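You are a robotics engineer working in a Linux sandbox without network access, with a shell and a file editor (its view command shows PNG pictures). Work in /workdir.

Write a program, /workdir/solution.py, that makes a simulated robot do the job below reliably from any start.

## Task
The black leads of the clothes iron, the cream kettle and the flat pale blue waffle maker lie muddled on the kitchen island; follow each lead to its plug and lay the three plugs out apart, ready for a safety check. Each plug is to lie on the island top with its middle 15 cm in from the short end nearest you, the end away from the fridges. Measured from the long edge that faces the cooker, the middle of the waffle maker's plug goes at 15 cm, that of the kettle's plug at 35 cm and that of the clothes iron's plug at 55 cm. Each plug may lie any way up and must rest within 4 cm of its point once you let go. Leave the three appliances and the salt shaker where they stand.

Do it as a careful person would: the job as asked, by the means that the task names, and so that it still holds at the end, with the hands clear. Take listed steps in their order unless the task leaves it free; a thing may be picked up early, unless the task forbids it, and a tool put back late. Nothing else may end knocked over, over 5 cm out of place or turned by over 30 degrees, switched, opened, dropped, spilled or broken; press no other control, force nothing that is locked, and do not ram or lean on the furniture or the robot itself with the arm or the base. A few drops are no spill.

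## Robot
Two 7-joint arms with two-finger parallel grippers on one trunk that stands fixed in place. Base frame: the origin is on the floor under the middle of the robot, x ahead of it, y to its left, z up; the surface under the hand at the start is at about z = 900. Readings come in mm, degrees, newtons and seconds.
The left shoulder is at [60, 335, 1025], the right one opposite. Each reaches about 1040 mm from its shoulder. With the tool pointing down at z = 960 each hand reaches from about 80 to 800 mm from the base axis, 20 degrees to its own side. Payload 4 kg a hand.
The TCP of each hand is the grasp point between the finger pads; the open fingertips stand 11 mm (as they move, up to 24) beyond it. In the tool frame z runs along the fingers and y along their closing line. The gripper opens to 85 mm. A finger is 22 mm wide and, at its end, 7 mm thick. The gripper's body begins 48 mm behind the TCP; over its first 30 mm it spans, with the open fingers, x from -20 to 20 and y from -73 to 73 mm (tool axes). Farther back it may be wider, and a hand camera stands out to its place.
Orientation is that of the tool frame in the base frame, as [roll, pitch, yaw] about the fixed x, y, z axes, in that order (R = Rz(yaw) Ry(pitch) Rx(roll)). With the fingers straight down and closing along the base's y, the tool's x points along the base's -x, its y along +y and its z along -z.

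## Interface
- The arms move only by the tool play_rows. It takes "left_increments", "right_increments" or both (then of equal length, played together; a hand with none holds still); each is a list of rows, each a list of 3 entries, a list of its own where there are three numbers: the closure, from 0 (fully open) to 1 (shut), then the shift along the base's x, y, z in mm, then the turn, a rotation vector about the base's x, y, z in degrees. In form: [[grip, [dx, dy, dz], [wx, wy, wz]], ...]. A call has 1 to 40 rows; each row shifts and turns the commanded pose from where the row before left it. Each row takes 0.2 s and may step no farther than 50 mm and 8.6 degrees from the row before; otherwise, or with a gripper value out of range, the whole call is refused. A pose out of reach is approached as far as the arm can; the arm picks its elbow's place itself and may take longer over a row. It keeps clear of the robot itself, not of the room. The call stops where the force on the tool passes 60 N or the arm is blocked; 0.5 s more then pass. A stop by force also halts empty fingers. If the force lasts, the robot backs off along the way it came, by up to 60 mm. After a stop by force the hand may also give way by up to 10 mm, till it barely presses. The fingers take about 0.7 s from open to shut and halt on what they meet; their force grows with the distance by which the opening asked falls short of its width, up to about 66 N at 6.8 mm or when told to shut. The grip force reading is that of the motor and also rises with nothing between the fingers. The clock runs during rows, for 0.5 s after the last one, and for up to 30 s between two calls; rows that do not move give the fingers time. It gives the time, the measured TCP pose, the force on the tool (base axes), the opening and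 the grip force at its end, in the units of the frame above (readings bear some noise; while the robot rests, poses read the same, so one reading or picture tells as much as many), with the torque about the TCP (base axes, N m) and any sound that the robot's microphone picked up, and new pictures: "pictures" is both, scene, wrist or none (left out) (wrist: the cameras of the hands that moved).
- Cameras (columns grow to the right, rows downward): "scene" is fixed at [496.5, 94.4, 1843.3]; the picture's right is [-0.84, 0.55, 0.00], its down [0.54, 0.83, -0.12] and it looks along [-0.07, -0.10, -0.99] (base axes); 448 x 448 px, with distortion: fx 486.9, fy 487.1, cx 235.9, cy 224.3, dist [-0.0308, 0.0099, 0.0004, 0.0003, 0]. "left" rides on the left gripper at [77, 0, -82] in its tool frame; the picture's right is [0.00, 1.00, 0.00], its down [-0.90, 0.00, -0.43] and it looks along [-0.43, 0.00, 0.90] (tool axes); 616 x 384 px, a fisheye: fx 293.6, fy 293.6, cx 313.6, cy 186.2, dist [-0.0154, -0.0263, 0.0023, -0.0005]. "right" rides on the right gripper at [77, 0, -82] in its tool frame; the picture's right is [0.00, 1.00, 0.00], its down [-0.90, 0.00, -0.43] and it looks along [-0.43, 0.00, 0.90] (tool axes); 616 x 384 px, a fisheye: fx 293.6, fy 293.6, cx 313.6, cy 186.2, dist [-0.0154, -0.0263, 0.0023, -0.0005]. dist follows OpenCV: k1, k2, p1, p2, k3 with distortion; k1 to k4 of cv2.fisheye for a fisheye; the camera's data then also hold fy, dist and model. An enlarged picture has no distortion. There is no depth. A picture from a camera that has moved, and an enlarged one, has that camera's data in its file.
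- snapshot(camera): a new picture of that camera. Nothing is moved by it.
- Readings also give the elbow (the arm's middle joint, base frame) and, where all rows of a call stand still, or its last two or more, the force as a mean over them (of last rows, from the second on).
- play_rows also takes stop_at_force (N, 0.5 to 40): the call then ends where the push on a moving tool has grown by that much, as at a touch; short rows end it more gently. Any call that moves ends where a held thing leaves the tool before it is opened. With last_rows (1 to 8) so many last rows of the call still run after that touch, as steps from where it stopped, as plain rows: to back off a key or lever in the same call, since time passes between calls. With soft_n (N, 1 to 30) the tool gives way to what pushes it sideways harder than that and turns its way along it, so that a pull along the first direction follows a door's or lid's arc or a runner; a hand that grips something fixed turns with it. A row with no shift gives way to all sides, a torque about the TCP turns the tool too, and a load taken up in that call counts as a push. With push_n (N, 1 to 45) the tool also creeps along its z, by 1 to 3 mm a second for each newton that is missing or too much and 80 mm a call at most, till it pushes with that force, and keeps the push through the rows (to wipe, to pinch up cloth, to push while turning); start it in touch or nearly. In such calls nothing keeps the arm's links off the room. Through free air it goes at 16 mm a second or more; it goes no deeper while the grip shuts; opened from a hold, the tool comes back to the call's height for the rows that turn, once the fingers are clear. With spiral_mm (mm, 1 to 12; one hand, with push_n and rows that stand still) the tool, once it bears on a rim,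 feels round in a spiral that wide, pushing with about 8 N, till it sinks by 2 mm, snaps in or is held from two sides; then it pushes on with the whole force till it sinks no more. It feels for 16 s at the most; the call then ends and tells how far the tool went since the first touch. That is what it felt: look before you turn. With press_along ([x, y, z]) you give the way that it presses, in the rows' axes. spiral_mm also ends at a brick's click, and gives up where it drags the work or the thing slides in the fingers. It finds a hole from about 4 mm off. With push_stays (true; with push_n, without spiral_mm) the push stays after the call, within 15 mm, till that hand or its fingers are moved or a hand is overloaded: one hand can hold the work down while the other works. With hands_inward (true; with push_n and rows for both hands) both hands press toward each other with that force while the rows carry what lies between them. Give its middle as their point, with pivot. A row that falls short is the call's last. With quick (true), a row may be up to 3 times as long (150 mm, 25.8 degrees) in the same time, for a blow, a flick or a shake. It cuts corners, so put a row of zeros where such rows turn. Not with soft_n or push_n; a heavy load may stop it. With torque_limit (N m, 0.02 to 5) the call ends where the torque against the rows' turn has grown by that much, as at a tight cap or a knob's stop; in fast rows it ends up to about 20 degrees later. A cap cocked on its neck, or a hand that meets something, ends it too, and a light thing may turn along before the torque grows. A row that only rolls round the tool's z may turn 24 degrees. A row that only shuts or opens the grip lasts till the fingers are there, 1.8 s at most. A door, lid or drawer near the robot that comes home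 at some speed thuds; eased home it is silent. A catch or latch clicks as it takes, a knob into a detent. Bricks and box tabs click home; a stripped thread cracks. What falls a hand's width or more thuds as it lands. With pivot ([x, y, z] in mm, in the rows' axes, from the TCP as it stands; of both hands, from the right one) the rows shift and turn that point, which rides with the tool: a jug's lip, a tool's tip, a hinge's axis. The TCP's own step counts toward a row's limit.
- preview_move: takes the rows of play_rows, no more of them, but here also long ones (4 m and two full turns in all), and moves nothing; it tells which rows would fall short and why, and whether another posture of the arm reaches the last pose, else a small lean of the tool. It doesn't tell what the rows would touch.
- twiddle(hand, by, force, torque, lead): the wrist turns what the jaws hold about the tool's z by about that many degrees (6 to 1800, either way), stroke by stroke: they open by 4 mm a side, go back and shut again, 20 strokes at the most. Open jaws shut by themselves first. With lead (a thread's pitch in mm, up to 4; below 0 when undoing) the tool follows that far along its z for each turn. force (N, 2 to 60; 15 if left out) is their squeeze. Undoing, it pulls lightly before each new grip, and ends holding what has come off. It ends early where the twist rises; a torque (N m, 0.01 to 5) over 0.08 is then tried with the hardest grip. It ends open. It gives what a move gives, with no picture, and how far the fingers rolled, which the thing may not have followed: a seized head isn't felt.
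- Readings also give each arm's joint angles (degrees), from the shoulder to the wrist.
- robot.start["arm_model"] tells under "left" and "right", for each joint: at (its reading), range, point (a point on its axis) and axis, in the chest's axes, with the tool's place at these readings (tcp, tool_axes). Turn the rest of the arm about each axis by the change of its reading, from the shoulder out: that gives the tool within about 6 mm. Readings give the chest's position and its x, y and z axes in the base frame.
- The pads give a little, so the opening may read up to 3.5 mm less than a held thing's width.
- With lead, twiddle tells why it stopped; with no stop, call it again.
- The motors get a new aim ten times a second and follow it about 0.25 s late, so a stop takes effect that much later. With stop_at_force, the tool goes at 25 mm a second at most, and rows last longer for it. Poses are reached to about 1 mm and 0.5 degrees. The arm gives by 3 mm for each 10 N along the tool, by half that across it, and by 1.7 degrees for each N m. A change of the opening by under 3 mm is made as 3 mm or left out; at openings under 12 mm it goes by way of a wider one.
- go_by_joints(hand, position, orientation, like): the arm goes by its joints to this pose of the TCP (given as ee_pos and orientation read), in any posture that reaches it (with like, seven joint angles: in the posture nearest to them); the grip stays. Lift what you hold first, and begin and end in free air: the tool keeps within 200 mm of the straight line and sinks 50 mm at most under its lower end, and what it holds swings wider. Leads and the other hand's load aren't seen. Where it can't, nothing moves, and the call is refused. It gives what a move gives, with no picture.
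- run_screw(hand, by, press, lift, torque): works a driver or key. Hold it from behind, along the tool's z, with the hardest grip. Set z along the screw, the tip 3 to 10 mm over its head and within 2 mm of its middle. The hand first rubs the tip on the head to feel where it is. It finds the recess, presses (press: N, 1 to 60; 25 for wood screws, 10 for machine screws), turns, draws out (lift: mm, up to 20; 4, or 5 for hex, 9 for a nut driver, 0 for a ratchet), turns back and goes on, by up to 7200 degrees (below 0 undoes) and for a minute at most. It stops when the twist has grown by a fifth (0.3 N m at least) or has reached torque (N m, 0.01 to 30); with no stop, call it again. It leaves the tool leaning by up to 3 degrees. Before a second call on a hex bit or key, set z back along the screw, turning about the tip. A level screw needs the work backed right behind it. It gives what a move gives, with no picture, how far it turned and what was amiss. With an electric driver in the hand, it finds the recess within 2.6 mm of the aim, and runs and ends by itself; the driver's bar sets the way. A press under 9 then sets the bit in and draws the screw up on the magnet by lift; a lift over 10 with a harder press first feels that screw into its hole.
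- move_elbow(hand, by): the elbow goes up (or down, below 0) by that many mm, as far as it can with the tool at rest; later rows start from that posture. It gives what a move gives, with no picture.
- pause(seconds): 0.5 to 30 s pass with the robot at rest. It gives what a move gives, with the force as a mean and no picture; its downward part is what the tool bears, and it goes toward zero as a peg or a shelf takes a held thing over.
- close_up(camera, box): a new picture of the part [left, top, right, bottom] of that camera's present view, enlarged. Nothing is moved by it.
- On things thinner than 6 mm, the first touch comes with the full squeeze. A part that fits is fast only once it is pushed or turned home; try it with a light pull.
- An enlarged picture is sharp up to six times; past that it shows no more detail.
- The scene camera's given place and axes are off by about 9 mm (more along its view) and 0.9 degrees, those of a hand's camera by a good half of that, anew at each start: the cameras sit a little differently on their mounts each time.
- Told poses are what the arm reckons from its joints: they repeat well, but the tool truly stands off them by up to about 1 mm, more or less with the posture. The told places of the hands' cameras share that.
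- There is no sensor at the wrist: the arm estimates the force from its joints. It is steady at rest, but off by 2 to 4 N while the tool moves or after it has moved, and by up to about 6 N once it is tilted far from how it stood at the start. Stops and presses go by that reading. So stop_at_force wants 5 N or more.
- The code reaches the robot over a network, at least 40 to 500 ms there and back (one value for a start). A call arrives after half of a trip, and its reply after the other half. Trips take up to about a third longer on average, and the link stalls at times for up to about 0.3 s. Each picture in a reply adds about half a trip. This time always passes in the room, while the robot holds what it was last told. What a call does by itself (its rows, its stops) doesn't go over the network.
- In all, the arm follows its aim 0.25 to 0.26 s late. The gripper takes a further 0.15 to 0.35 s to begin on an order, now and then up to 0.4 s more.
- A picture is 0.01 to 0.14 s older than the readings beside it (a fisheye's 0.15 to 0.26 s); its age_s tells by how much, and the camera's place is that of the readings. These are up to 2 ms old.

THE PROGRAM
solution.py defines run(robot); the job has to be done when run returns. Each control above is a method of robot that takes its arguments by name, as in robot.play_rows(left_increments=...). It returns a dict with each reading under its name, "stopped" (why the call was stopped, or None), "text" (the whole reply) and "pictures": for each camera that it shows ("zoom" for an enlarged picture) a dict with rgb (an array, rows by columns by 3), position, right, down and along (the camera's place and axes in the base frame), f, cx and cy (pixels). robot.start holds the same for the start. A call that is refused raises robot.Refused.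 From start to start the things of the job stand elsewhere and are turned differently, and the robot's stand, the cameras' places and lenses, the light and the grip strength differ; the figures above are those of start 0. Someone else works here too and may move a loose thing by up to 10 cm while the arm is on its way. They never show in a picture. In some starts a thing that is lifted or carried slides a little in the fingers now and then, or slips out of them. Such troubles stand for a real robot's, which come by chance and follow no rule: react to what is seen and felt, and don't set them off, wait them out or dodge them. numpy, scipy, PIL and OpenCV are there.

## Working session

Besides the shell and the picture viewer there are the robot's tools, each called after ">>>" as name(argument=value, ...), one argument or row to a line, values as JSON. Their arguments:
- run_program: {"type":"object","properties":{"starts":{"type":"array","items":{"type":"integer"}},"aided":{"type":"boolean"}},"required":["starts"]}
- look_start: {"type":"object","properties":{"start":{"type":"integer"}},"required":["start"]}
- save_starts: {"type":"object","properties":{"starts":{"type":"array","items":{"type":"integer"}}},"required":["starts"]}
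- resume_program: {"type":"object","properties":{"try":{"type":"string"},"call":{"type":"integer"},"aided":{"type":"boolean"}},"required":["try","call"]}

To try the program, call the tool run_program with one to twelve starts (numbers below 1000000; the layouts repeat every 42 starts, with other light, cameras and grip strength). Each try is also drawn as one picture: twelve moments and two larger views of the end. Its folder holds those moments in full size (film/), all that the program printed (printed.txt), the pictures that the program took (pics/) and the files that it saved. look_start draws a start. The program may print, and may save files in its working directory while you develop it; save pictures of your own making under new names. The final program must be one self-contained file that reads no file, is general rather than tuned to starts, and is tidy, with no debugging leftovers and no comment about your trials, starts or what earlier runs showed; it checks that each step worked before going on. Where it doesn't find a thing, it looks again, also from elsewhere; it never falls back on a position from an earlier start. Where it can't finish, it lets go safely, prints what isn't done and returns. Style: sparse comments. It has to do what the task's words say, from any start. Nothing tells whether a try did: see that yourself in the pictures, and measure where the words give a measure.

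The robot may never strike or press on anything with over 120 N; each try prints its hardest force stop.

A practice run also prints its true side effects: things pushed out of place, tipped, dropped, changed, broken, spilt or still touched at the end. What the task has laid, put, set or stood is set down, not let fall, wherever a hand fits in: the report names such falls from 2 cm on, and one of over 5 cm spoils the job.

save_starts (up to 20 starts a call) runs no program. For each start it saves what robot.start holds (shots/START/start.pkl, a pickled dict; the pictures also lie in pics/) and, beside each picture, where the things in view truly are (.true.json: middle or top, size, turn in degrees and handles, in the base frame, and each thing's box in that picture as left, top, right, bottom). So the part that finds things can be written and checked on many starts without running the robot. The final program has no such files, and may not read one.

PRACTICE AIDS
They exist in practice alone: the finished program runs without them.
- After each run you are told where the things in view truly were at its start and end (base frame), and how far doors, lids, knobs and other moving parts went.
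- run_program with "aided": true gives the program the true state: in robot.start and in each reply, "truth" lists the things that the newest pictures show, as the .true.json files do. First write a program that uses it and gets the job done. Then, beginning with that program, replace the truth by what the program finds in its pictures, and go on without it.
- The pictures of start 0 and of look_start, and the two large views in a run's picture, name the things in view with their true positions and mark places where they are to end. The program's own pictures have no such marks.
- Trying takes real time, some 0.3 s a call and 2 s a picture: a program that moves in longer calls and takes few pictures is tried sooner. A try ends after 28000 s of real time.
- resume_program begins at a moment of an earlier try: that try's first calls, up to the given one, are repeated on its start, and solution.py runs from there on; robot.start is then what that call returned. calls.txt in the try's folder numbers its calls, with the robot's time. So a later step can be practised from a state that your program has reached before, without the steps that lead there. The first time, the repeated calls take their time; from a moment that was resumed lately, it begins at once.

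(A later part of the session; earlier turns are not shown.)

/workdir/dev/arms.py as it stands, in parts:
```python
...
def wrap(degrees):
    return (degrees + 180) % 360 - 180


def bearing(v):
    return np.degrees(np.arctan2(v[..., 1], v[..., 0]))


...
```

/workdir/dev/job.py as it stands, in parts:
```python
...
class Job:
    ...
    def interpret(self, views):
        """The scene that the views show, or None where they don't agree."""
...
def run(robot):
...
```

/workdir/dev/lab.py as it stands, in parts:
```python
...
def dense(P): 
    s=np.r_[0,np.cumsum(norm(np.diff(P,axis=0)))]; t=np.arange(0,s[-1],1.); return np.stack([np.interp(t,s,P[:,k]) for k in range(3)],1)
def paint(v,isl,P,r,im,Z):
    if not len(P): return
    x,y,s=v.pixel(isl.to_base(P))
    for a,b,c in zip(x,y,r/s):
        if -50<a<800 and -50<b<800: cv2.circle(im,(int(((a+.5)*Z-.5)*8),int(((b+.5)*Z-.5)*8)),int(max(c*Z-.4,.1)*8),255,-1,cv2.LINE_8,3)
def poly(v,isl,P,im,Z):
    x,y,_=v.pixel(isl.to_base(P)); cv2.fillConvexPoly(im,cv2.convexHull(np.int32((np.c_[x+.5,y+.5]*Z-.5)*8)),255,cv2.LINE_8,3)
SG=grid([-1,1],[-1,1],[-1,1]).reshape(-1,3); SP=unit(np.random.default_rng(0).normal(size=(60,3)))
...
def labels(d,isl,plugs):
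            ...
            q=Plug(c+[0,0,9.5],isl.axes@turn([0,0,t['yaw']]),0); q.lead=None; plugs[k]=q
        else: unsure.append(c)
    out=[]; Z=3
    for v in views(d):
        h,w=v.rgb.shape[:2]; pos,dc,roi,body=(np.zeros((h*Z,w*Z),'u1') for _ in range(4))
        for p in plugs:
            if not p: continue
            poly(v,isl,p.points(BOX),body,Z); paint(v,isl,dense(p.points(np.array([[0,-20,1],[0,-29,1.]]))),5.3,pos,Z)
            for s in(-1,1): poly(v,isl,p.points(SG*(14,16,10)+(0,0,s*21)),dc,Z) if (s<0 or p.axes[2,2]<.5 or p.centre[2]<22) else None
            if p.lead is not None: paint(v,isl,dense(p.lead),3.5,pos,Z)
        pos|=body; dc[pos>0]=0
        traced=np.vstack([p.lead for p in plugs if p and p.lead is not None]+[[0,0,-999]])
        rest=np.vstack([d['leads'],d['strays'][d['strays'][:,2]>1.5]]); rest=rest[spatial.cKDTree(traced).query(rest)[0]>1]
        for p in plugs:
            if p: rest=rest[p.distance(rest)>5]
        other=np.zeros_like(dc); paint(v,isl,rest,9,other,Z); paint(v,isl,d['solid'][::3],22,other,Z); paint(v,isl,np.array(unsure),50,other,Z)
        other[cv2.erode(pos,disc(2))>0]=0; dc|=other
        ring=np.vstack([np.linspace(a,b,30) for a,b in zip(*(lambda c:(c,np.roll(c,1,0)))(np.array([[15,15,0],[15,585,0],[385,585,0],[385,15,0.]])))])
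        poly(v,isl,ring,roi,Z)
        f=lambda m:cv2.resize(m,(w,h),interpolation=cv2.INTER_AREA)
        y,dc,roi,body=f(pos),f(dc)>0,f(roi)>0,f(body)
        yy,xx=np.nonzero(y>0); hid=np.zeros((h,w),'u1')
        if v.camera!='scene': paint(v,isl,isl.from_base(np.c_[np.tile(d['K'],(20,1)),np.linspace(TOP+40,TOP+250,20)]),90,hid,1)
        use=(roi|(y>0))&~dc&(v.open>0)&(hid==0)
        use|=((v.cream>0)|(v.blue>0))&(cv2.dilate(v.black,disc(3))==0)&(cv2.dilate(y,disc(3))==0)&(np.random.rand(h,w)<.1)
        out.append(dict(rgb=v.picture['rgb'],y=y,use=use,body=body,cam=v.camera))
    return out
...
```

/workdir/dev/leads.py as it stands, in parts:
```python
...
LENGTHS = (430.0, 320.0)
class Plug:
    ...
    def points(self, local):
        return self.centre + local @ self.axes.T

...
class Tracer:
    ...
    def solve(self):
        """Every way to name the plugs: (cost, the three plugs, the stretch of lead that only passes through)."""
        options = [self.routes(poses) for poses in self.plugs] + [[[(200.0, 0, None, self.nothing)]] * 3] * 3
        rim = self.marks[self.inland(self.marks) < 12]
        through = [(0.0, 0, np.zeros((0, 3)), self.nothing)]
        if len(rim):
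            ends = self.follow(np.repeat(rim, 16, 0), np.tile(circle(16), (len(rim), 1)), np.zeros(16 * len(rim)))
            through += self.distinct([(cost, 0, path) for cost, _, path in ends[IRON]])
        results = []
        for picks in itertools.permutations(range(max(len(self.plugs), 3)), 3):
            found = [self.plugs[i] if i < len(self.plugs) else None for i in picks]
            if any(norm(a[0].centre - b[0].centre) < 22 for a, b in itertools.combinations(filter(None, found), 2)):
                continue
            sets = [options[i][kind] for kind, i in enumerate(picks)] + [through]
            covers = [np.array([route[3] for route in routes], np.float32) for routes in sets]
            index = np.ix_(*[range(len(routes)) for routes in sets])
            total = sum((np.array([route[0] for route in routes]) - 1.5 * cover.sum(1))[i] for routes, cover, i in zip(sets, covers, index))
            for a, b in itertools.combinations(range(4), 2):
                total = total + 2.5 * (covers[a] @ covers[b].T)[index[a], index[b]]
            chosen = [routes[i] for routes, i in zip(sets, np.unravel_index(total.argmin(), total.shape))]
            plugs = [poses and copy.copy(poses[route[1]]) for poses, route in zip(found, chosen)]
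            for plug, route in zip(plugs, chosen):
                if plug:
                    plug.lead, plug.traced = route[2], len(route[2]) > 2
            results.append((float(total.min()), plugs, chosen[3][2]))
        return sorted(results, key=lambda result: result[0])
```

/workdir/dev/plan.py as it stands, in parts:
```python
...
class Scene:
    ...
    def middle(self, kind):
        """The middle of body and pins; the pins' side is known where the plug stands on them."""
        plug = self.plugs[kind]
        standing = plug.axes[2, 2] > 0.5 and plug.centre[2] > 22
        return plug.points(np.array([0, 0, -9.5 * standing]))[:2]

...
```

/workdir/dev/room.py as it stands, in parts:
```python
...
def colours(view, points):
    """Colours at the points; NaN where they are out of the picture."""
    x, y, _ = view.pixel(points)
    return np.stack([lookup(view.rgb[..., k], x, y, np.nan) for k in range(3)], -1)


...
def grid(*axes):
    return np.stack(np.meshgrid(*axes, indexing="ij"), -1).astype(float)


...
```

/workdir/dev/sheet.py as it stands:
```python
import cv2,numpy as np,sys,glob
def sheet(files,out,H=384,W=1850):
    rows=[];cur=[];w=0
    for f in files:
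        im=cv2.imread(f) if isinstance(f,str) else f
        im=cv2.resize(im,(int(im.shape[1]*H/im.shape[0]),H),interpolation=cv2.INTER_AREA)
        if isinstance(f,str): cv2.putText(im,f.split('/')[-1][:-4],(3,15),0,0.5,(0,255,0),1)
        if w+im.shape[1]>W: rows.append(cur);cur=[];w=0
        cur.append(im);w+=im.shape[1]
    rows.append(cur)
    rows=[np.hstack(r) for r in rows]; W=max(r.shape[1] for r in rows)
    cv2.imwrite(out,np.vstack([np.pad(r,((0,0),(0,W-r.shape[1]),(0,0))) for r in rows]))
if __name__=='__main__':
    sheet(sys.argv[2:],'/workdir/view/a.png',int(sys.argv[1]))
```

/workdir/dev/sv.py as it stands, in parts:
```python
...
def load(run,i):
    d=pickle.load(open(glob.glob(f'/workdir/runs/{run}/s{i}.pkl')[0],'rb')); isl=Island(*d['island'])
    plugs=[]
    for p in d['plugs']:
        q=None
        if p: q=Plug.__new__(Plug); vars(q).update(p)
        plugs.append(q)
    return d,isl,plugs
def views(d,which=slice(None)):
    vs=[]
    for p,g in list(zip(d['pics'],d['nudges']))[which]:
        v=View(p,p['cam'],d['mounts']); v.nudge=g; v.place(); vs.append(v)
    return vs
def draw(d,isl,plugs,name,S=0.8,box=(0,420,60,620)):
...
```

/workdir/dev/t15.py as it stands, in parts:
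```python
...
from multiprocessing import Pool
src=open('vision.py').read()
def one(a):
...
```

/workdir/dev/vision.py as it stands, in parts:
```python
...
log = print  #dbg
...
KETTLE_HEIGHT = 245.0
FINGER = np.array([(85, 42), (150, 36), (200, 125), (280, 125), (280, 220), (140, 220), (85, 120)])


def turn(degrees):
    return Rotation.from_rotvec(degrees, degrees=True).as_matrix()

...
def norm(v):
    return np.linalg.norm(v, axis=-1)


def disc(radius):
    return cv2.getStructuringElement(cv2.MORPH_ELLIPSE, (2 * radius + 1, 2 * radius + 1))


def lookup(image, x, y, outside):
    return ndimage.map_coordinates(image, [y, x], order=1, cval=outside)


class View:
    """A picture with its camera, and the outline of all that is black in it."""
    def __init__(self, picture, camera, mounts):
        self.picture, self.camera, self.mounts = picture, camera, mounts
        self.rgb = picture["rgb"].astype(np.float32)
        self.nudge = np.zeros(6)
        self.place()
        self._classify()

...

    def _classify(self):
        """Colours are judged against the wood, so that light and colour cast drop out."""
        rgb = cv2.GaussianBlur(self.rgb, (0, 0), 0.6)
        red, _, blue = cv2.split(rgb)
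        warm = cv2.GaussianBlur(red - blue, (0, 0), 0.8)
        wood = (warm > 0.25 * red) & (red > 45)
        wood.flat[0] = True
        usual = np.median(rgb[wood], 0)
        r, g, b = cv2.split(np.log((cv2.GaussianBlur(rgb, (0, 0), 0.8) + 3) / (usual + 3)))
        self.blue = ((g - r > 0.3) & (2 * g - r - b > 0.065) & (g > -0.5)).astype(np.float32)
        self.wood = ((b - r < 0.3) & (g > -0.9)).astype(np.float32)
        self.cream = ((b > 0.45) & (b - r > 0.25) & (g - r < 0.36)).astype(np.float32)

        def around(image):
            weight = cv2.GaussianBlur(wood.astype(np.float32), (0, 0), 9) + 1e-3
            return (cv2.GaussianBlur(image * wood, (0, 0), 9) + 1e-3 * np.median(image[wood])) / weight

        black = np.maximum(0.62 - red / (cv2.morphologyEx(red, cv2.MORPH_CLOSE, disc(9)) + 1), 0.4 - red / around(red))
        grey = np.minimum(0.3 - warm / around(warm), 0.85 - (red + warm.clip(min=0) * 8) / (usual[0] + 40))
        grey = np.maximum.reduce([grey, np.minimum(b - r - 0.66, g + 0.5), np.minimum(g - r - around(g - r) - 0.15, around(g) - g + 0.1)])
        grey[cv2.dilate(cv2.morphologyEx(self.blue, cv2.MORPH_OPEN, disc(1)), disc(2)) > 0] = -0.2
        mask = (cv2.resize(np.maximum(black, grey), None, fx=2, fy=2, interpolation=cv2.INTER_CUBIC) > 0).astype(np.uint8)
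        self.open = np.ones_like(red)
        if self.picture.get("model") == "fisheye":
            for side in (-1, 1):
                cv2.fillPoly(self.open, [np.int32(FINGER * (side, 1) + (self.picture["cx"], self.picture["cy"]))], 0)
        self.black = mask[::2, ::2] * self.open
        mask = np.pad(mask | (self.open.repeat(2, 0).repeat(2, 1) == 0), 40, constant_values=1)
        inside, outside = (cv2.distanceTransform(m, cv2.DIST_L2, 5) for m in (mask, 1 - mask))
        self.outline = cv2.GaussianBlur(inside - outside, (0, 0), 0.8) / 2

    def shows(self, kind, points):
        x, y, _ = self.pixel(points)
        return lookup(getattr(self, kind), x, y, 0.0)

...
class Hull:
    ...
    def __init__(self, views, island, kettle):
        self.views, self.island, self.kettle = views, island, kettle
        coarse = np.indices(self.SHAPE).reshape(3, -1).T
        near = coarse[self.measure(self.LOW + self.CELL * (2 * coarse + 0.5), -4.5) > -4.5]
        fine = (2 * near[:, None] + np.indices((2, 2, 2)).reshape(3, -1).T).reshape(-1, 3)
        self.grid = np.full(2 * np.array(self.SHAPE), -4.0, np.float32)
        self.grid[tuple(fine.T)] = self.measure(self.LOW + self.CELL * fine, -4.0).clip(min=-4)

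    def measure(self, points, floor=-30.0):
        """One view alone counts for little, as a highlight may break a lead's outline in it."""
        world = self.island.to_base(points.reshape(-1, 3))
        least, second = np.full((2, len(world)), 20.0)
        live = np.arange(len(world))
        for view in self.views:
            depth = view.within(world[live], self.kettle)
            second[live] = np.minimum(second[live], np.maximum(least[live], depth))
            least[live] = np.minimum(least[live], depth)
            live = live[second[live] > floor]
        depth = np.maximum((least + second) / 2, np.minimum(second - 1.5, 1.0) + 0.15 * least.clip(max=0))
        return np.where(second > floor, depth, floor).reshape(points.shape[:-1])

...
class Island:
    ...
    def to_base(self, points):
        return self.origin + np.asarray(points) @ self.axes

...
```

View /workdir/view/a.png

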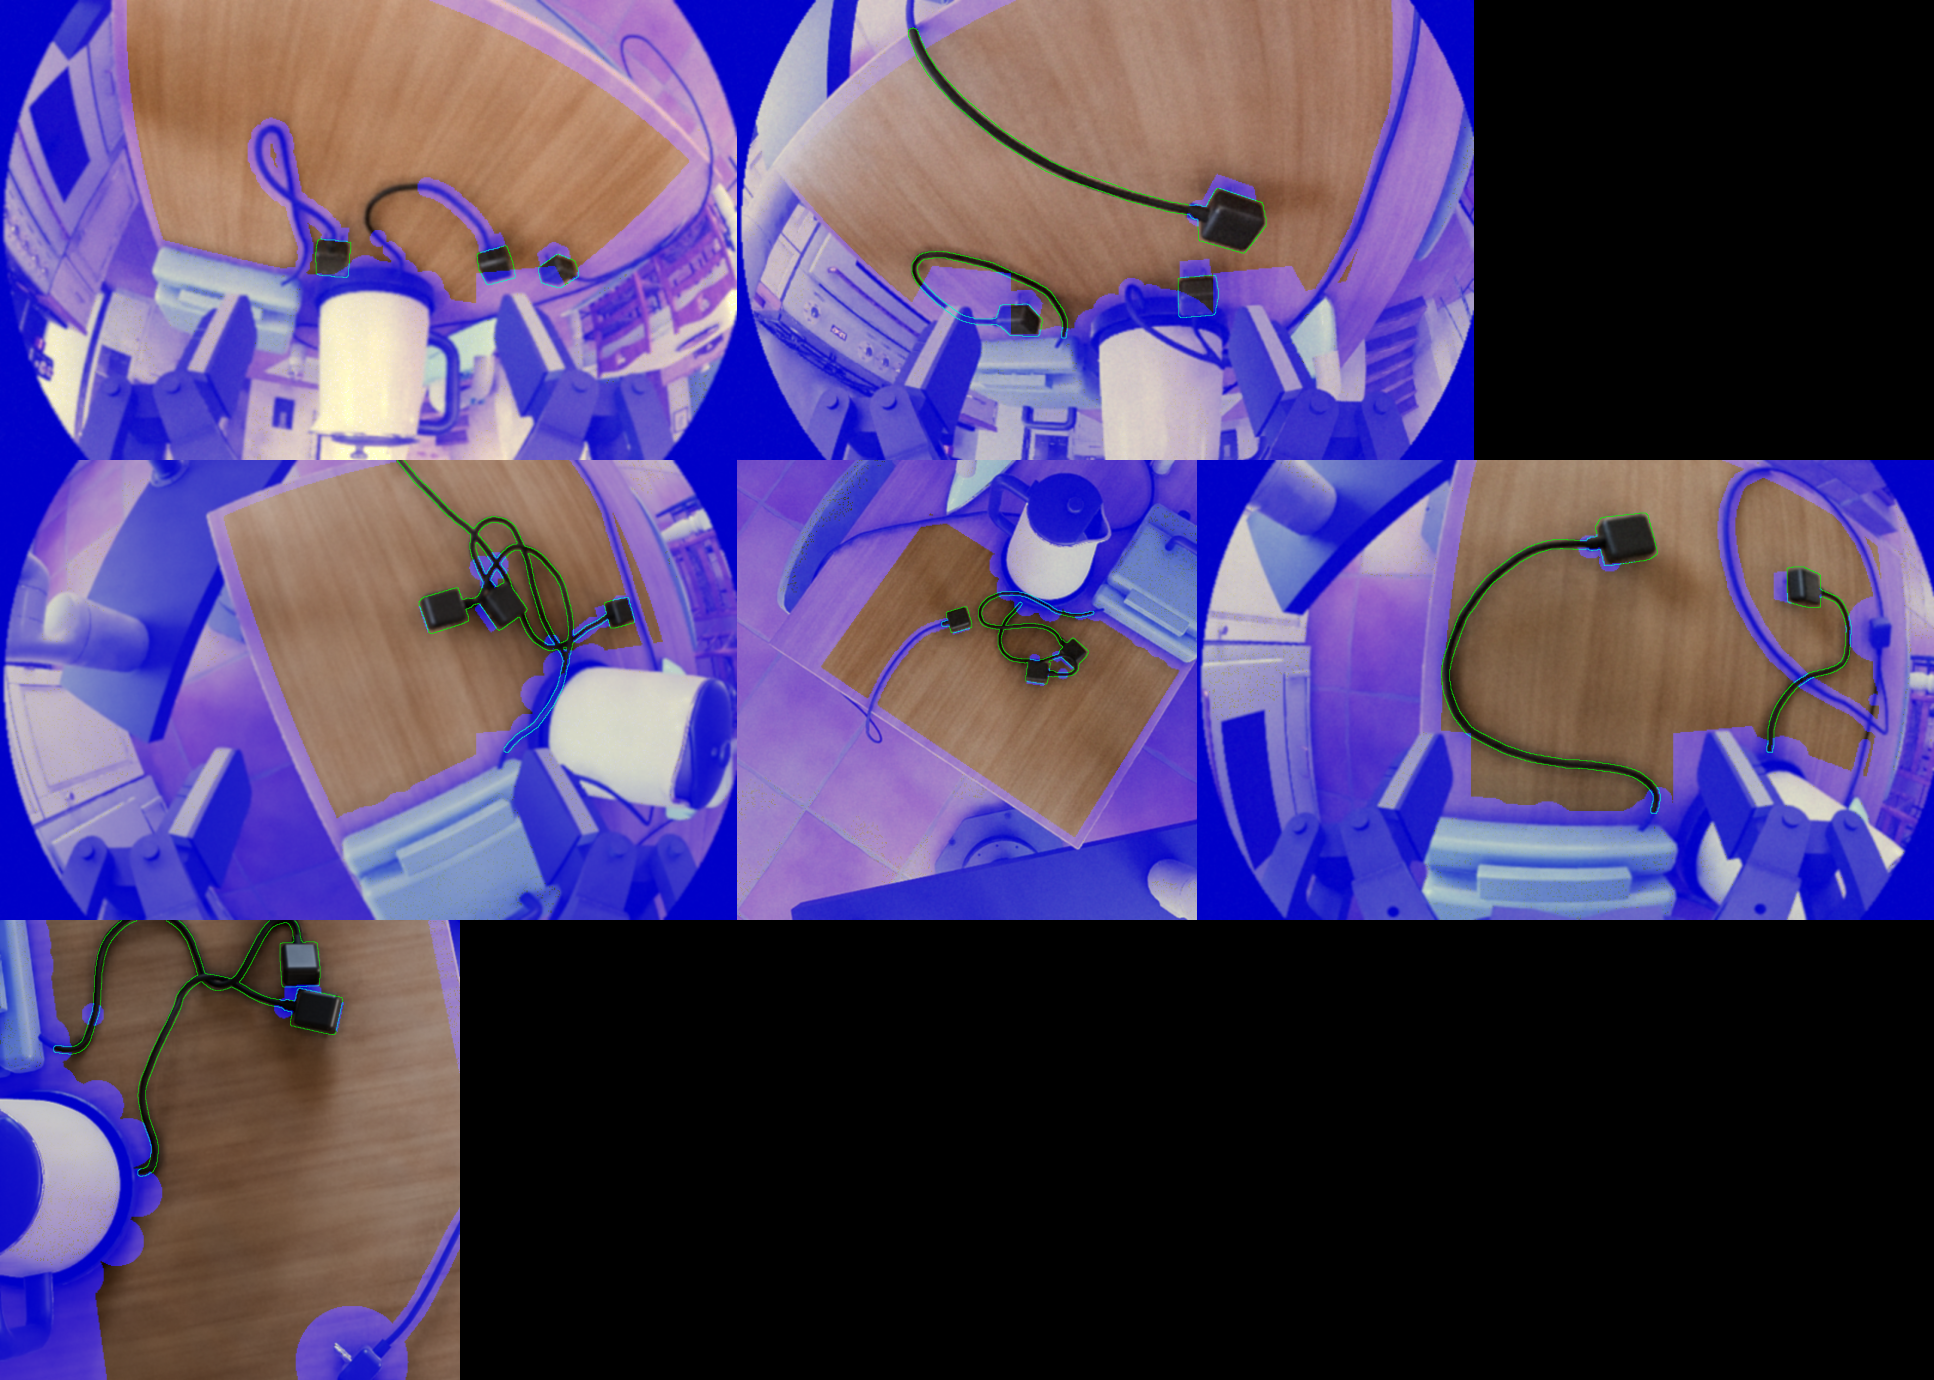

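```bash
cd /workdir/dev; python - <<'EOF'
s=open('lab.py').read()
s=s.replace('''            for s in(-1,1): poly(v,isl,p.points(SG*(14,16,10)+(0,0,s*21)),dc,Z) if (s<0 or p.axes[2,2]<.5 or p.centre[2]<22) else None
''','''            for s in(-1,1):
                if s<0 or p.axes[2,2]<.5 or p.centre[2]<22:
                    for xy in ((0,11),(-11,-10),(11,-10)): paint(v,isl,dense(p.points(np.array([[*xy,s*13.],[*xy,s*30.]]))),4.5,dc,Z)
''')
s=s.replace('''        use|=((v''','''        dark=(v.rgb[...,0]<.4*np.median(v.rgb[...,0][use]))&(cv2.dilate(y,disc(4))==0); use&=cv2.dilate(dark.astype('u1'),disc(4))==0
        use|=((v''')
open('lab.py','w').write(s)
EOF
export OMP_NUM_THREADS=1 OPENBLAS_NUM_THREADS=1; (python lab.py '009*' & python lab.py '010*'; wait)
cat > feat.py <<'EOF'
import pickle,glob,sys
from vision import *
def features(rgb):
    blur=lambda im,s:cv2.GaussianBlur(im,(0,0),s)
    soft=blur(rgb,0.8)
    wood=((soft[...,0]-soft[...,2]>0.25*soft[...,0])&(soft[...,0]>45)); wood.flat[0]=True
    usual=np.median(soft[wood],0)
    rel=rgb/usual; weight=wood.astype('f4')[...,None]
    around=(blur(rel*weight,9)+1e-3)/(blur(weight,9)[...,None]+1e-3)
    F=[]
    for s in (0.6,1.5,4):
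        r,g,b=cv2.split(np.log(blur(rel,s)/around+0.08)); F+=[g,3*(b-r),6*(g-r)]
    r,g,b=cv2.split(np.log(blur(rel,0.8)+0.08))
    F+=[g,3*(b-r),6*(g-r),cv2.erode(F[0],disc(2)),cv2.dilate(F[0],disc(2)),cv2.morphologyEx(F[0],cv2.MORPH_CLOSE,disc(9)),cv2.morphologyEx(F[0],cv2.MORPH_OPEN,disc(3)),cv2.erode(F[0],disc(6))]
    return np.stack(F,-1)
def augment(rgb,rng):
    x=255*(rgb/255)**rng.uniform(.85,1.18)*rng.uniform(.8,1.15)*rng.uniform(.94,1.06,3)
    m=x.mean(-1,keepdims=True); x=(m+(x-m)*rng.uniform(.85,1.15)).astype('f4')
    if rng.random()<.5: x=cv2.GaussianBlur(x,(0,0),rng.uniform(.3,.7))
    return (x+rng.normal(size=x.shape)*rng.uniform(0,2.5)).clip(0,255).astype('f4')
if __name__=='__main__':
    rng=np.random.default_rng(int(sys.argv[1])); D=[]
    for f in sorted(glob.glob('/tmp/lab/*.pkl'))[int(sys.argv[1])::2]:
        st=int(f.split('start')[1].split('_')[0])
        for L in pickle.load(open(f,'rb')):
            y=L['y']; m=(y>127).astype('u1'); sd=cv2.distanceTransform(m,cv2.DIST_L2,5)-cv2.distanceTransform(1-m,cv2.DIST_L2,5)
            core=(sd>=2.5)|((y>230)&(sd>=cv2.dilate(sd,disc(1))))
            cls=np.where(core,np.where(L['body']>127,1,2),np.where(sd<=-2.5,3,0))
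            v=View.__new__(View); v.rgb=L['rgb'].astype('f4'); v.picture={}; v._classify()
            for aug in (0,1):
                rgb=augment(v.rgb,rng) if aug else v.rgb; F=features(rgb)
                p=np.where(sd>-9,1,np.where(F[...,9]<-.35,.3,.015))*L['use']; p=p.ravel()/max(p.sum(),1e-9)
                if (p>0).sum()<2500: continue
                i=rng.choice(p.size,2000,p=p)
                D.append(np.c_[F.reshape(-1,F.shape[-1])[i],cv2.GaussianBlur(y,(0,0),.5).ravel()[i]/255,cls.ravel()[i],v.black.ravel()[i],np.full(len(i),st),np.full(len(i),aug)].astype('f4'))
    np.save(f'/tmp/lab/D{sys.argv[1]}.npy',np.vstack(D))
EOF
cat > train.py <<'EOF'
import numpy as np,sys
D=np.vstack([np.load(f'/tmp/lab/D{i}.npy') for i in(0,1)]); X=D[:,:-5]; y,cls,old,st,aug=D[:,-5:].T
def report(name,p,m): print('%-34s body miss %.2f%% lead miss %.2f%% false %.2f%% edge err %.1f%%'%(name,*[100*((p>0)!=(y>.5))[m&(cls==c)].mean() for c in(1,2,3,0)]),flush=True)
def train(cols,H,m,steps=9000,seed=0):
    rng=np.random.default_rng(seed); x=X[m][:,cols]; t=y[m]; w=np.array([1,3,4,2],'f4')[cls[m].astype(int)]; mu,sd=x.mean(0),x.std(0); x=(x-mu)/sd
    P=[rng.normal(size=s).astype('f4')*k for s,k in(((len(cols),H),.4),(H,.1),(H,.4),(1,0))]; M=[0*p for p in P]; V=[0*p for p in P]
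    for k in range(1,steps+1):
        i=rng.integers(0,len(x),2048); a=x[i]; h=np.maximum(a@P[0]+P[1],0); o=h@P[2]+P[3]; e=(1/(1+np.exp(-o.clip(-30,30)))-t[i])*w[i]/2048
        gh=np.outer(e,P[2])*(h>0); G=[a.T@gh+2e-5*P[0],gh.sum(0),h.T@e+2e-5*P[2],e.sum(keepdims=True)]; lr=.02*(1-k/steps)+1e-4
        for p,g,a,b in zip(P,G,M,V): a+=.1*(g-a); b+=.005*(g*g-b); p-=lr*a/(np.sqrt(b/(1-.995**k))+1e-8)
    W=P[0]/sd[:,None]; return W,P[1]-mu@W,P[2],P[3]
def apply(net,cols): return np.maximum(X[:,cols]@net[0]+net[1],0)@net[2]+net[3]
if __name__=='__main__':
    val=np.isin(st,(2,10,7,23)); v=val&(aug==0); print(len(D),np.bincount(cls.astype(int)))
    report('old',old-.5,v); report('old train',old-.5,~val&(aug==0))
    for cols,H in eval(sys.argv[1]):
        report('%s %d'%(','.join(map(str,cols)),H),apply(train(cols,H,~val),cols),v)
EOF
time (python feat.py 0 & python feat.py 1; wait); time python train.py "[(list(range(17)),h) for h in (32,12,6)]+[([0,1,2,6,7,9,10,11,12,13,14],8),([0,1,2,9,10,12,13,14],8),([0,1,2,9,10,13,14],5)]"
```

```text
1480000 [428215 217490  77492 756803]
old                                body miss 6.30% lead miss 0.37% false 0.25% edge err 22.7%
old train                          body miss 3.51% lead miss 0.68% false 0.34% edge err 19.8%
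0,1,2,3,4,5,6,7,8,9,10,11,12,13,14,15,16 32 body miss 0.34% lead miss 0.61% false 0.12% edge err 13.8%
0,1,2,3,4,5,6,7,8,9,10,11,12,13,14,15,16 12 body miss 0.39% lead miss 0.69% false 0.12% edge err 14.0%
0,1,2,3,4,5,6,7,8,9,10,11,12,13,14,15,16 6 body miss 0.45% lead miss 0.50% false 0.13% edge err 14.1%
0,1,2,6,7,9,10,11,12,13,14 8       body miss 0.52% lead miss 0.45% false 0.13% edge err 14.5%
0,1,2,9,10,12,13,14 8              body miss 0.53% lead miss 0.30% false 0.15% edge err 14.7%
0,1,2,9,10,13,14 5                 body miss 0.52% lead miss 0.18% false 0.27% edge err 14.7%
real	0m49.234s
user	1m34.400s
sys	0m1.151s

real	0m58.901s
user	0m57.579s
sys	0m1.308s
```

```bash
cd /workdir/dev; cat > fin.py <<'EOF'
from train import *
import re
cols=[0,1,2,9,10,12,13,14]; best=None; m=np.ones(len(D),bool); w=np.array([1,3,4,2])[cls.astype(int)]
for seed in range(4):
    net=train(cols,6,m,12000,seed); o=apply(net,cols); loss=((np.logaddexp(0,o)-y*o)*w).mean(); report('%d %.4f'%(seed,loss),o,aug==0)
    if best is None or loss<best[0]: best=loss,net
W,b,a,c=best[1]; W=W*np.array([1,3,6,1,3,1,1,1])[:,None]*abs(a); b=b*abs(a)
T=np.vstack([W,b,np.sign(a)]).T
txt='BLACKNESS = np.array(['+(',\n'+' '*22).join('('+', '.join('%.2f'%x for x in r[:-1])+', %d)'%r[-1] for r in T)+'], np.float32)\nBLACK_FROM = %.2f\n'%-c[0]
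print(txt); s=open('vision.py').read(); s=re.sub(r'BLACKNESS = .*?BLACK_FROM = .*?\n',lambda m:txt,s,flags=re.S); open('vision.py','w').write(s)
EOF
python - <<'EOF'
s=open('/workdir/dev/vision.py').read()
s=s.replace('''(140, 220), (85, 120)])
''','''(140, 220), (85, 120)])
# Tells black plastic from wood and shadow: in each row, the weights of eight features of a pixel, a bias and a sign.
BLACKNESS = 0
BLACK_FROM = 0
''')
a=s.index('    def _classify'); b=s.index('        self.open = np.ones_like')
s=s[:a]+'''    def _classify(self):
        """Colours are judged against the wood, so that light and colour cast drop out."""
        rgb = self.rgb.astype(np.float32)
        soft = blur(rgb, 0.8)
        wood = (soft[..., 0] - soft[..., 2] > 0.25 * soft[..., 0]) & (soft[..., 0] > 45)
        wood.flat[0] = True
        usual = np.median(soft[wood], 0)
        r, g, b = cv2.split(np.log((soft + 3) / (usual + 3)))
        self.blue = (g - r > 0.3) & (2 * g - r - b > 0.065) & (g > -0.5)
        self.wood = (b - r < 0.3) & (g > -0.9)
        self.cream = (b > 0.45) & (b - r > 0.25) & (g - r < 0.36)
        weight = wood.astype(np.float32)
        around = (blur(rgb * weight[..., None], 9) + 1e-3 * usual) / (blur(weight, 9)[..., None] + 1e-3)
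        r, g, b = cv2.split(np.log(blur(rgb, 0.6) / around + 0.08))
        red, green, blue = cv2.split(np.log(soft / usual + 0.08))
        features = np.dstack([g, b - r, g - r, green, blue - red, cv2.erode(g, disc(2)), cv2.dilate(g, disc(2)),
                              cv2.morphologyEx(g, cv2.MORPH_CLOSE, disc(9)), np.ones_like(g)])
        blackness = (features @ BLACKNESS[:, :-1].T).clip(min=0) @ BLACKNESS[:, -1]
        mask = (cv2.resize(blackness, None, fx=2, fy=2, interpolation=cv2.INTER_CUBIC) > BLACK_FROM).astype(np.uint8)
'''+s[b:]
s=s.replace("self.open = np.ones_like(red)","self.open = np.ones(g.shape, np.uint8)")
s=s.replace("self.rgb = picture[\"rgb\"].astype(np.float32)","self.rgb = picture[\"rgb\"]")
s=s.replace("self.outline = cv2.GaussianBlur(inside - outside, (0, 0), 0.8) / 2","self.outline = blur(inside - outside, 0.8) / 2")
s=s.replace('''def lookup(image, x, y, outside):
    return ndimage.map_coordinates(image, [y, x], order=1, cval=outside)
''','''def blur(image, sigma):
    return cv2.GaussianBlur(image, (0, 0), sigma)


def lookup(image, x, y, outside):
    return ndimage.map_coordinates(image, [y, x], order=1, cval=outside, output=np.float32)
''')
a=s.index('        coarse = np.indices(self.SHAPE)'); b=s.index('    def measure')
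s=s[:a]+'''        self.grid = np.full(2 * np.array(self.SHAPE), -4.0, np.float32)
        slab = np.indices((4, *self.SHAPE[1:])).reshape(3, -1).T
        for start in range(0, self.SHAPE[0], 4):
            coarse = slab + (start, 0, 0)
            near = coarse[self.measure(self.LOW + self.CELL * (2 * coarse + 0.5), -4.5) > -4.5]
            fine = (2 * near[:, None] + np.indices((2, 2, 2)).reshape(3, -1).T).reshape(-1, 3)
            self.grid[tuple(fine.T)] = self.measure(self.LOW + self.CELL * fine, -4.0).clip(min=-4)

'''+s[b:]
open('/workdir/dev/vision.py','w').write(s)
EOF
export OMP_NUM_THREADS=1 OPENBLAS_NUM_THREADS=1; python fin.py
cat > re1.py <<'EOF'
"""re-interpret recorded surveys"""
from job import *
from sv import load,draw,sheet
import sys,time,resource,glob,job as J,vision,os
N=['waffle iron plug','kettle base plug','iron plug']
class D:
    def frame(s,i): return ''
    def survey(s,job,views,scene,tracer): s.tracer=tracer; s.views=views
J.DBG=D(); fits=[]; J.log=lambda *a:fits.append(a[-1])
def redo(run,i):
    d,isl,plugs=load(run,i); j=Job.__new__(Job); j.mounts=d['mounts']; j.island=isl; j.kettle=d['K']; j.calibrated=True; j.expected={}
    vs=[View(p,p['cam'],j.mounts) for p in d['pics']]
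    return d,isl,j.interpret(vs)
def line(d,scene):
    msg=''
    for k,(p,n) in enumerate(zip(scene.plugs,N)):
        if not p: msg+='| MISSING '; continue
        T=d['T'][n]; ax=scene.island.axes.T@p.axes; e=norm(scene.island.to_base([*scene.middle(k),0])[:2]-T['centre'][:2]); y=wrap(bearing(ax[:,0])-T['yaw']); t=np.degrees(np.arccos(ax[2,2]))
        bad=e>9 or (T['tilt']<75 and (abs(y)>12 or abs(t-T['tilt'])>15)) or (k<2 and abs(5*len(p.lead)-LENGTHS[k])>30)
        msg+='| m%d L%d e%d y%d t%d/%d %s'%(p.misfit,5*len(p.lead),e,y,t,T['tilt'],'BAD '*int(bad))
    return 'margin %.0f %s'%(scene.margin,msg)
if __name__=='__main__':
    out=[]
    for a in sys.argv[1:]:
        if 'start' in a and ':' not in a: run=a; continue
        if ':' in a: run,a=a.split(':')
        t=time.time(); d,isl,scene=redo(run,int(a)); name=run.split('start')[1]+'/'+a
        print(name,'%.0fs %dMB'%(time.time()-t,resource.getrusage(0).ru_maxrss/1024),fits[-1],scene and line(d,scene),flush=True)
        if scene: d['strays']=scene.strays; out.append(draw(d,isl,scene.plugs,name))
    sheet(out,os.environ.get('OUT','/workdir/view/a.png'),336,1800)
EOF
python -m cProfile -s tottime re1.py 010_start2 0 010_start7 3 010_start10 0 010_start12 0 1 010_start4 0 009_start0 14 009_start23 1 | head -32
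```

```text
0 0.1439                           body miss 0.48% lead miss 0.19% false 0.20% edge err 13.7%
1 0.1452                           body miss 0.44% lead miss 0.18% false 0.25% edge err 13.8%
2 0.1434                           body miss 0.45% lead miss 0.17% false 0.20% edge err 13.7%
3 0.1456                           body miss 0.46% lead miss 0.19% false 0.22% edge err 13.8%
BLACKNESS = np.array([(-4.30, -6.45, -4.67, 1.97, -3.29, 9.09, 0.66, -3.26, 4.97, -1),
                      (-2.12, 0.44, 2.78, 0.95, -2.15, 0.62, 3.15, -2.72, 1.04, 1),
                      (1.40, -3.41, 16.70, -3.12, 4.78, 1.43, -3.02, -0.36, -1.47, 1),
                      (-3.84, -1.61, -0.53, -1.40, 3.02, 1.88, -0.07, 1.95, -0.66, 1),
                      (-4.77, -11.78, 69.83, 4.39, -14.07, 4.82, 3.51, -3.93, -3.23, -1),
                      (6.03, -1.20, -9.35, 0.96, -1.87, 0.64, -5.77, 0.95, 3.98, -1)], np.float32)
BLACK_FROM = -0.93

2/0 13s 641MB 2.58 margin 70 | m1 L10 e275 y-109 t8/1 BAD | m0 L320 e1 y1 t5/4 | m0 L650 e276 y107 t8/4 BAD 
7/3 10s 641MB 2.87 margin 51 | m0 L425 e1 y-1 t2/1 | m0 L320 e2 y2 t12/10 | m0 L680 e1 y4 t47/49 
10/0 10s 682MB 2.87 margin 185 | m0 L430 e2 y-4 t5/3 | m0 L320 e2 y0 t10/4 | m0 L240 e1 y0 t10/10 
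12/0 16s 682MB 2.79 margin 34 | m1 L430 e0 y2 t6/6 | m0 L325 e1 y2 t3/2 | m0 L225 e1 y0 t12/4 
12/1 15s 738MB 2.76 margin 91 | m1 L440 e1 y1 t11/6 | m1 L325 e2 y0 t8/2 | m0 L220 e1 y-3 t13/4 
4/0 17s 738MB 2.92 margin 37 | m0 L430 e2 y4 t1/2 | m1 L315 e1 y2 t15/1 | m1 L1135 e0 y4 t0/4 
0/14 22s 771MB 2.85 margin 12 | m3 L425 e1 y-1 t47/44 | m4 L320 e1 y1 t29/29 | m0 L340 e0 y4 t11/5 
23/1 18s 822MB 2.92 margin 122 | m0 L430 e3 y0 t14/8 | m1 L325 e3 y1 t50/46 | m0 L750 e2 y3 t0/1 
         5642680 function calls (5624075 primitive calls) in 123.860 seconds

   Ordered by: internal time

   ncalls  tottime  percall  cumtime  percall filename:lineno(function)
       32   41.756    1.305   83.370    2.605 leads.py:114(follow)
   180230   25.385    0.000   25.385    0.000 {method 'reduce' of 'numpy.ufunc' objects}
    16185   11.188    0.001   11.188    0.001 {built-in method scipy.ndimage._nd_image.geometric_transform}
    23655    5.782    0.000    5.782    0.000 {method 'argsort' of 'numpy.ndarray' objects}
     6752    5.122    0.001    5.500    0.001 vision.py:64(pixel)
     6144    4.644    0.001   10.320    0.002 vision.py:111(behind)
    58588    2.763    0.000   15.544    0.000 _linalg.py:2623(norm)
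      496    2.105    0.004   17.555    0.035 vision.py:214(measure)
       80    1.710    0.021    2.040    0.025 leads.py:158(distinct)
       88    1.641    0.019    5.906    0.067 vision.py:79(_classify)
      440    1.613    0.004    1.613    0.004 {GaussianBlur}
       48    1.369    0.029    1.369    0.029 {built-in method scipy.ndimage._nd_image.min_or_max_filter1d}
       74    1.034    0.014    3.653    0.049 leads.py:33(fit_plug)
     7805    0.952    0.000    4.635    0.001 _arraysetops_impl.py:348(_unique1d)
     9417    0.948    0.000    8.320    0.001 vision.py:232(at)
     7808    0.929    0.000    0.959    0.000 _shape_base_impl.py:628(column_stack)
    74416    0.890    0.000    0.890    0.000 _methods.py:98(_clip)
      176    0.887    0.005    0.887    0.005 {distanceTransform}
       88    0.640    0.007    0.640    0.007 {morphologyEx}
```

View /workdir/view/a.png

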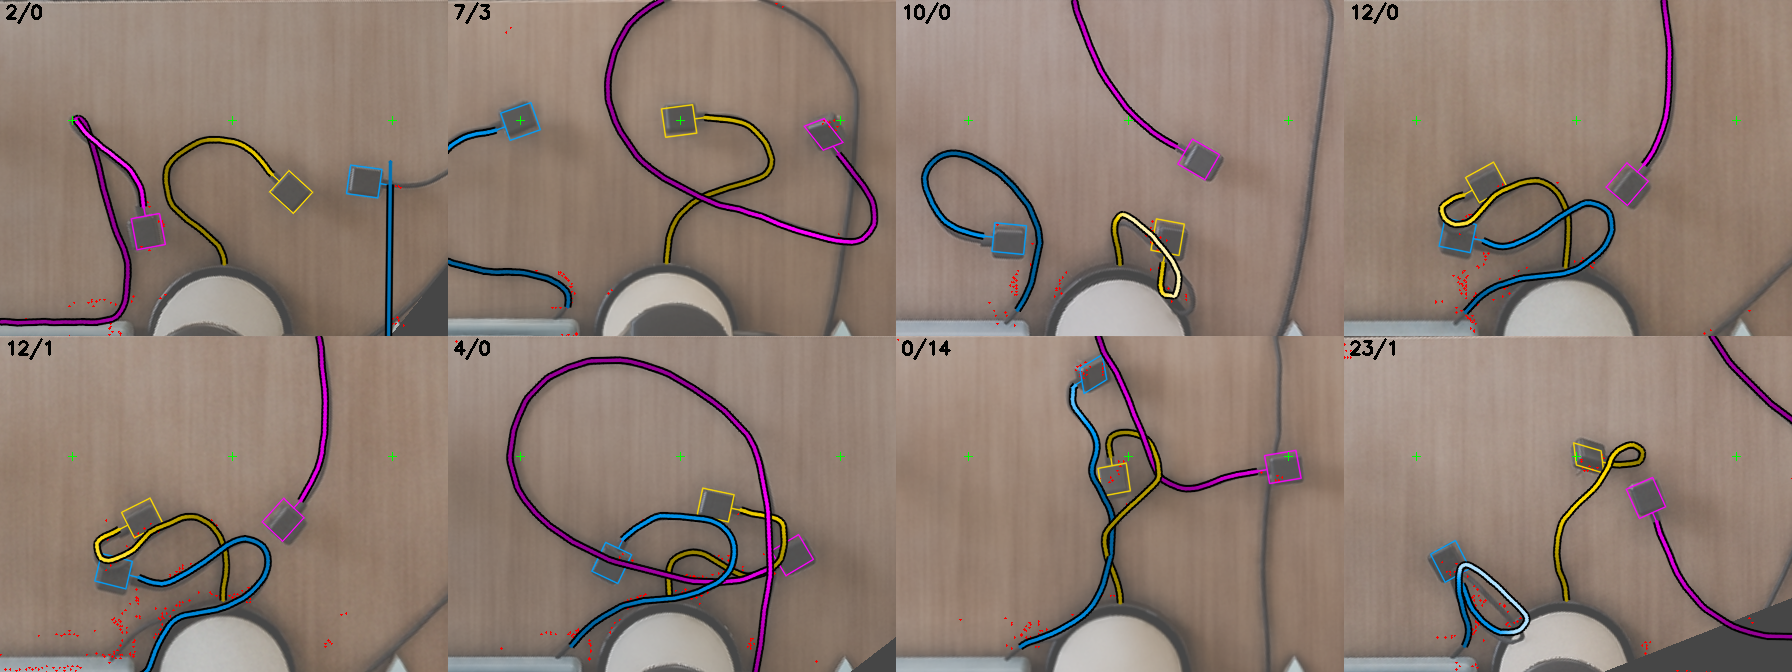

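```bash
cd /workdir/dev; cat > t20.py <<'EOF'
from sv import *
out=[]
for run,idx in (('010_start2',(0,2,5,8)),('010_start12',(0,2,5,8))):
    d,isl,plugs=load(run,0); vs=views(d)
    for i in idx:
        v=vs[i]; im=v.rgb[...,::-1].copy(); m=np.dstack([v.blue,v.black>0,v.cream]).astype('u1')*255; m[v.wood&(v.black==0)]=(30,60,90)
        out.append(np.vstack([im,m]))
sheet(out,'/workdir/view/a.png',560,1900)
for run in sorted(glob.glob('/workdir/runs/0[01][09]_*')):
    run=run.split('/')[-1]
    try: d,isl,plugs=load(run,0)
    except: continue
    msg=''
    for v in views(d)[1:9:3]+views(d,slice(8,9)):
        soft=blur(v.rgb.astype('f4'),.8); wood=(soft[...,0]-soft[...,2]>.25*soft[...,0])&(soft[...,0]>45); us=np.median(soft[wood],0)
        P=isl.to_base(grid(np.arange(405,450,5),np.arange(40,200,8),[45]).reshape(-1,3)); c=colours(v,P); c=c[(v.shows('open',P)>.5)&np.isfinite(c[:,0])]
        if len(c)<10: msg+=' '*24; continue
        r,g,b=np.median(np.log((c+3)/(us+3)),0); msg+=' %s g%5.2f gr%.2f m%5.2f '%(v.camera[0],g,g-r,2*g-r-b)
    print(run[9:].ljust(3),msg)
EOF
export OMP_NUM_THREADS=1 OPENBLAS_NUM_THREADS=1; python t20.py
```

```text
0    r g 0.44 gr0.45 m 0.11  l g 0.42 gr0.45 m 0.11                          s g 0.34 gr0.49 m 0.13 
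22   r g 0.51 gr0.45 m 0.11  l g 0.41 gr0.44 m 0.14                          s g 0.26 gr0.52 m 0.21 
23   r g 0.32 gr0.41 m 0.13  l g 0.39 gr0.41 m 0.13                          s g 0.13 gr0.48 m 0.19 
29   r g 0.25 gr0.46 m 0.17  l g 0.38 gr0.47 m 0.17                          s g 0.19 gr0.52 m 0.18 
1    r g 0.33 gr0.51 m 0.15  l g 0.38 gr0.49 m 0.15                          s g 0.17 gr0.52 m 0.21 
10   r g 0.25 gr0.38 m 0.13  l g 0.37 gr0.38 m 0.12                          s g 0.32 gr0.43 m 0.14 
11   r g 0.34 gr0.49 m 0.17  l g 0.28 gr0.49 m 0.13                          s g 0.24 gr0.52 m 0.17 
12   r g 0.25 gr0.45 m 0.11  l g 0.32 gr0.42 m 0.09                          s g 0.29 gr0.47 m 0.12 
2    r g 0.30 gr0.41 m 0.07  l g 0.38 gr0.39 m 0.07                          s g 0.24 gr0.43 m 0.11 
3    r g 0.33 gr0.50 m 0.13  l g 0.41 gr0.46 m 0.09                          s g 0.17 gr0.53 m 0.17 
4    r g 0.28 gr0.48 m 0.16  l g 0.36 gr0.47 m 0.15                          s g 0.22 gr0.52 m 0.19 
7    r g 0.34 gr0.51 m 0.15  l g 0.48 gr0.48 m 0.13                          s g 0.32 gr0.53 m 0.16 
8    r g 0.30 gr0.46 m 0.12  l g 0.47 gr0.44 m 0.08                          s g 0.25 gr0.52 m 0.14 
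9    r g 0.26 gr0.49 m 0.17  l g 0.30 gr0.49 m 0.15                          s g 0.30 gr0.54 m 0.19 
```

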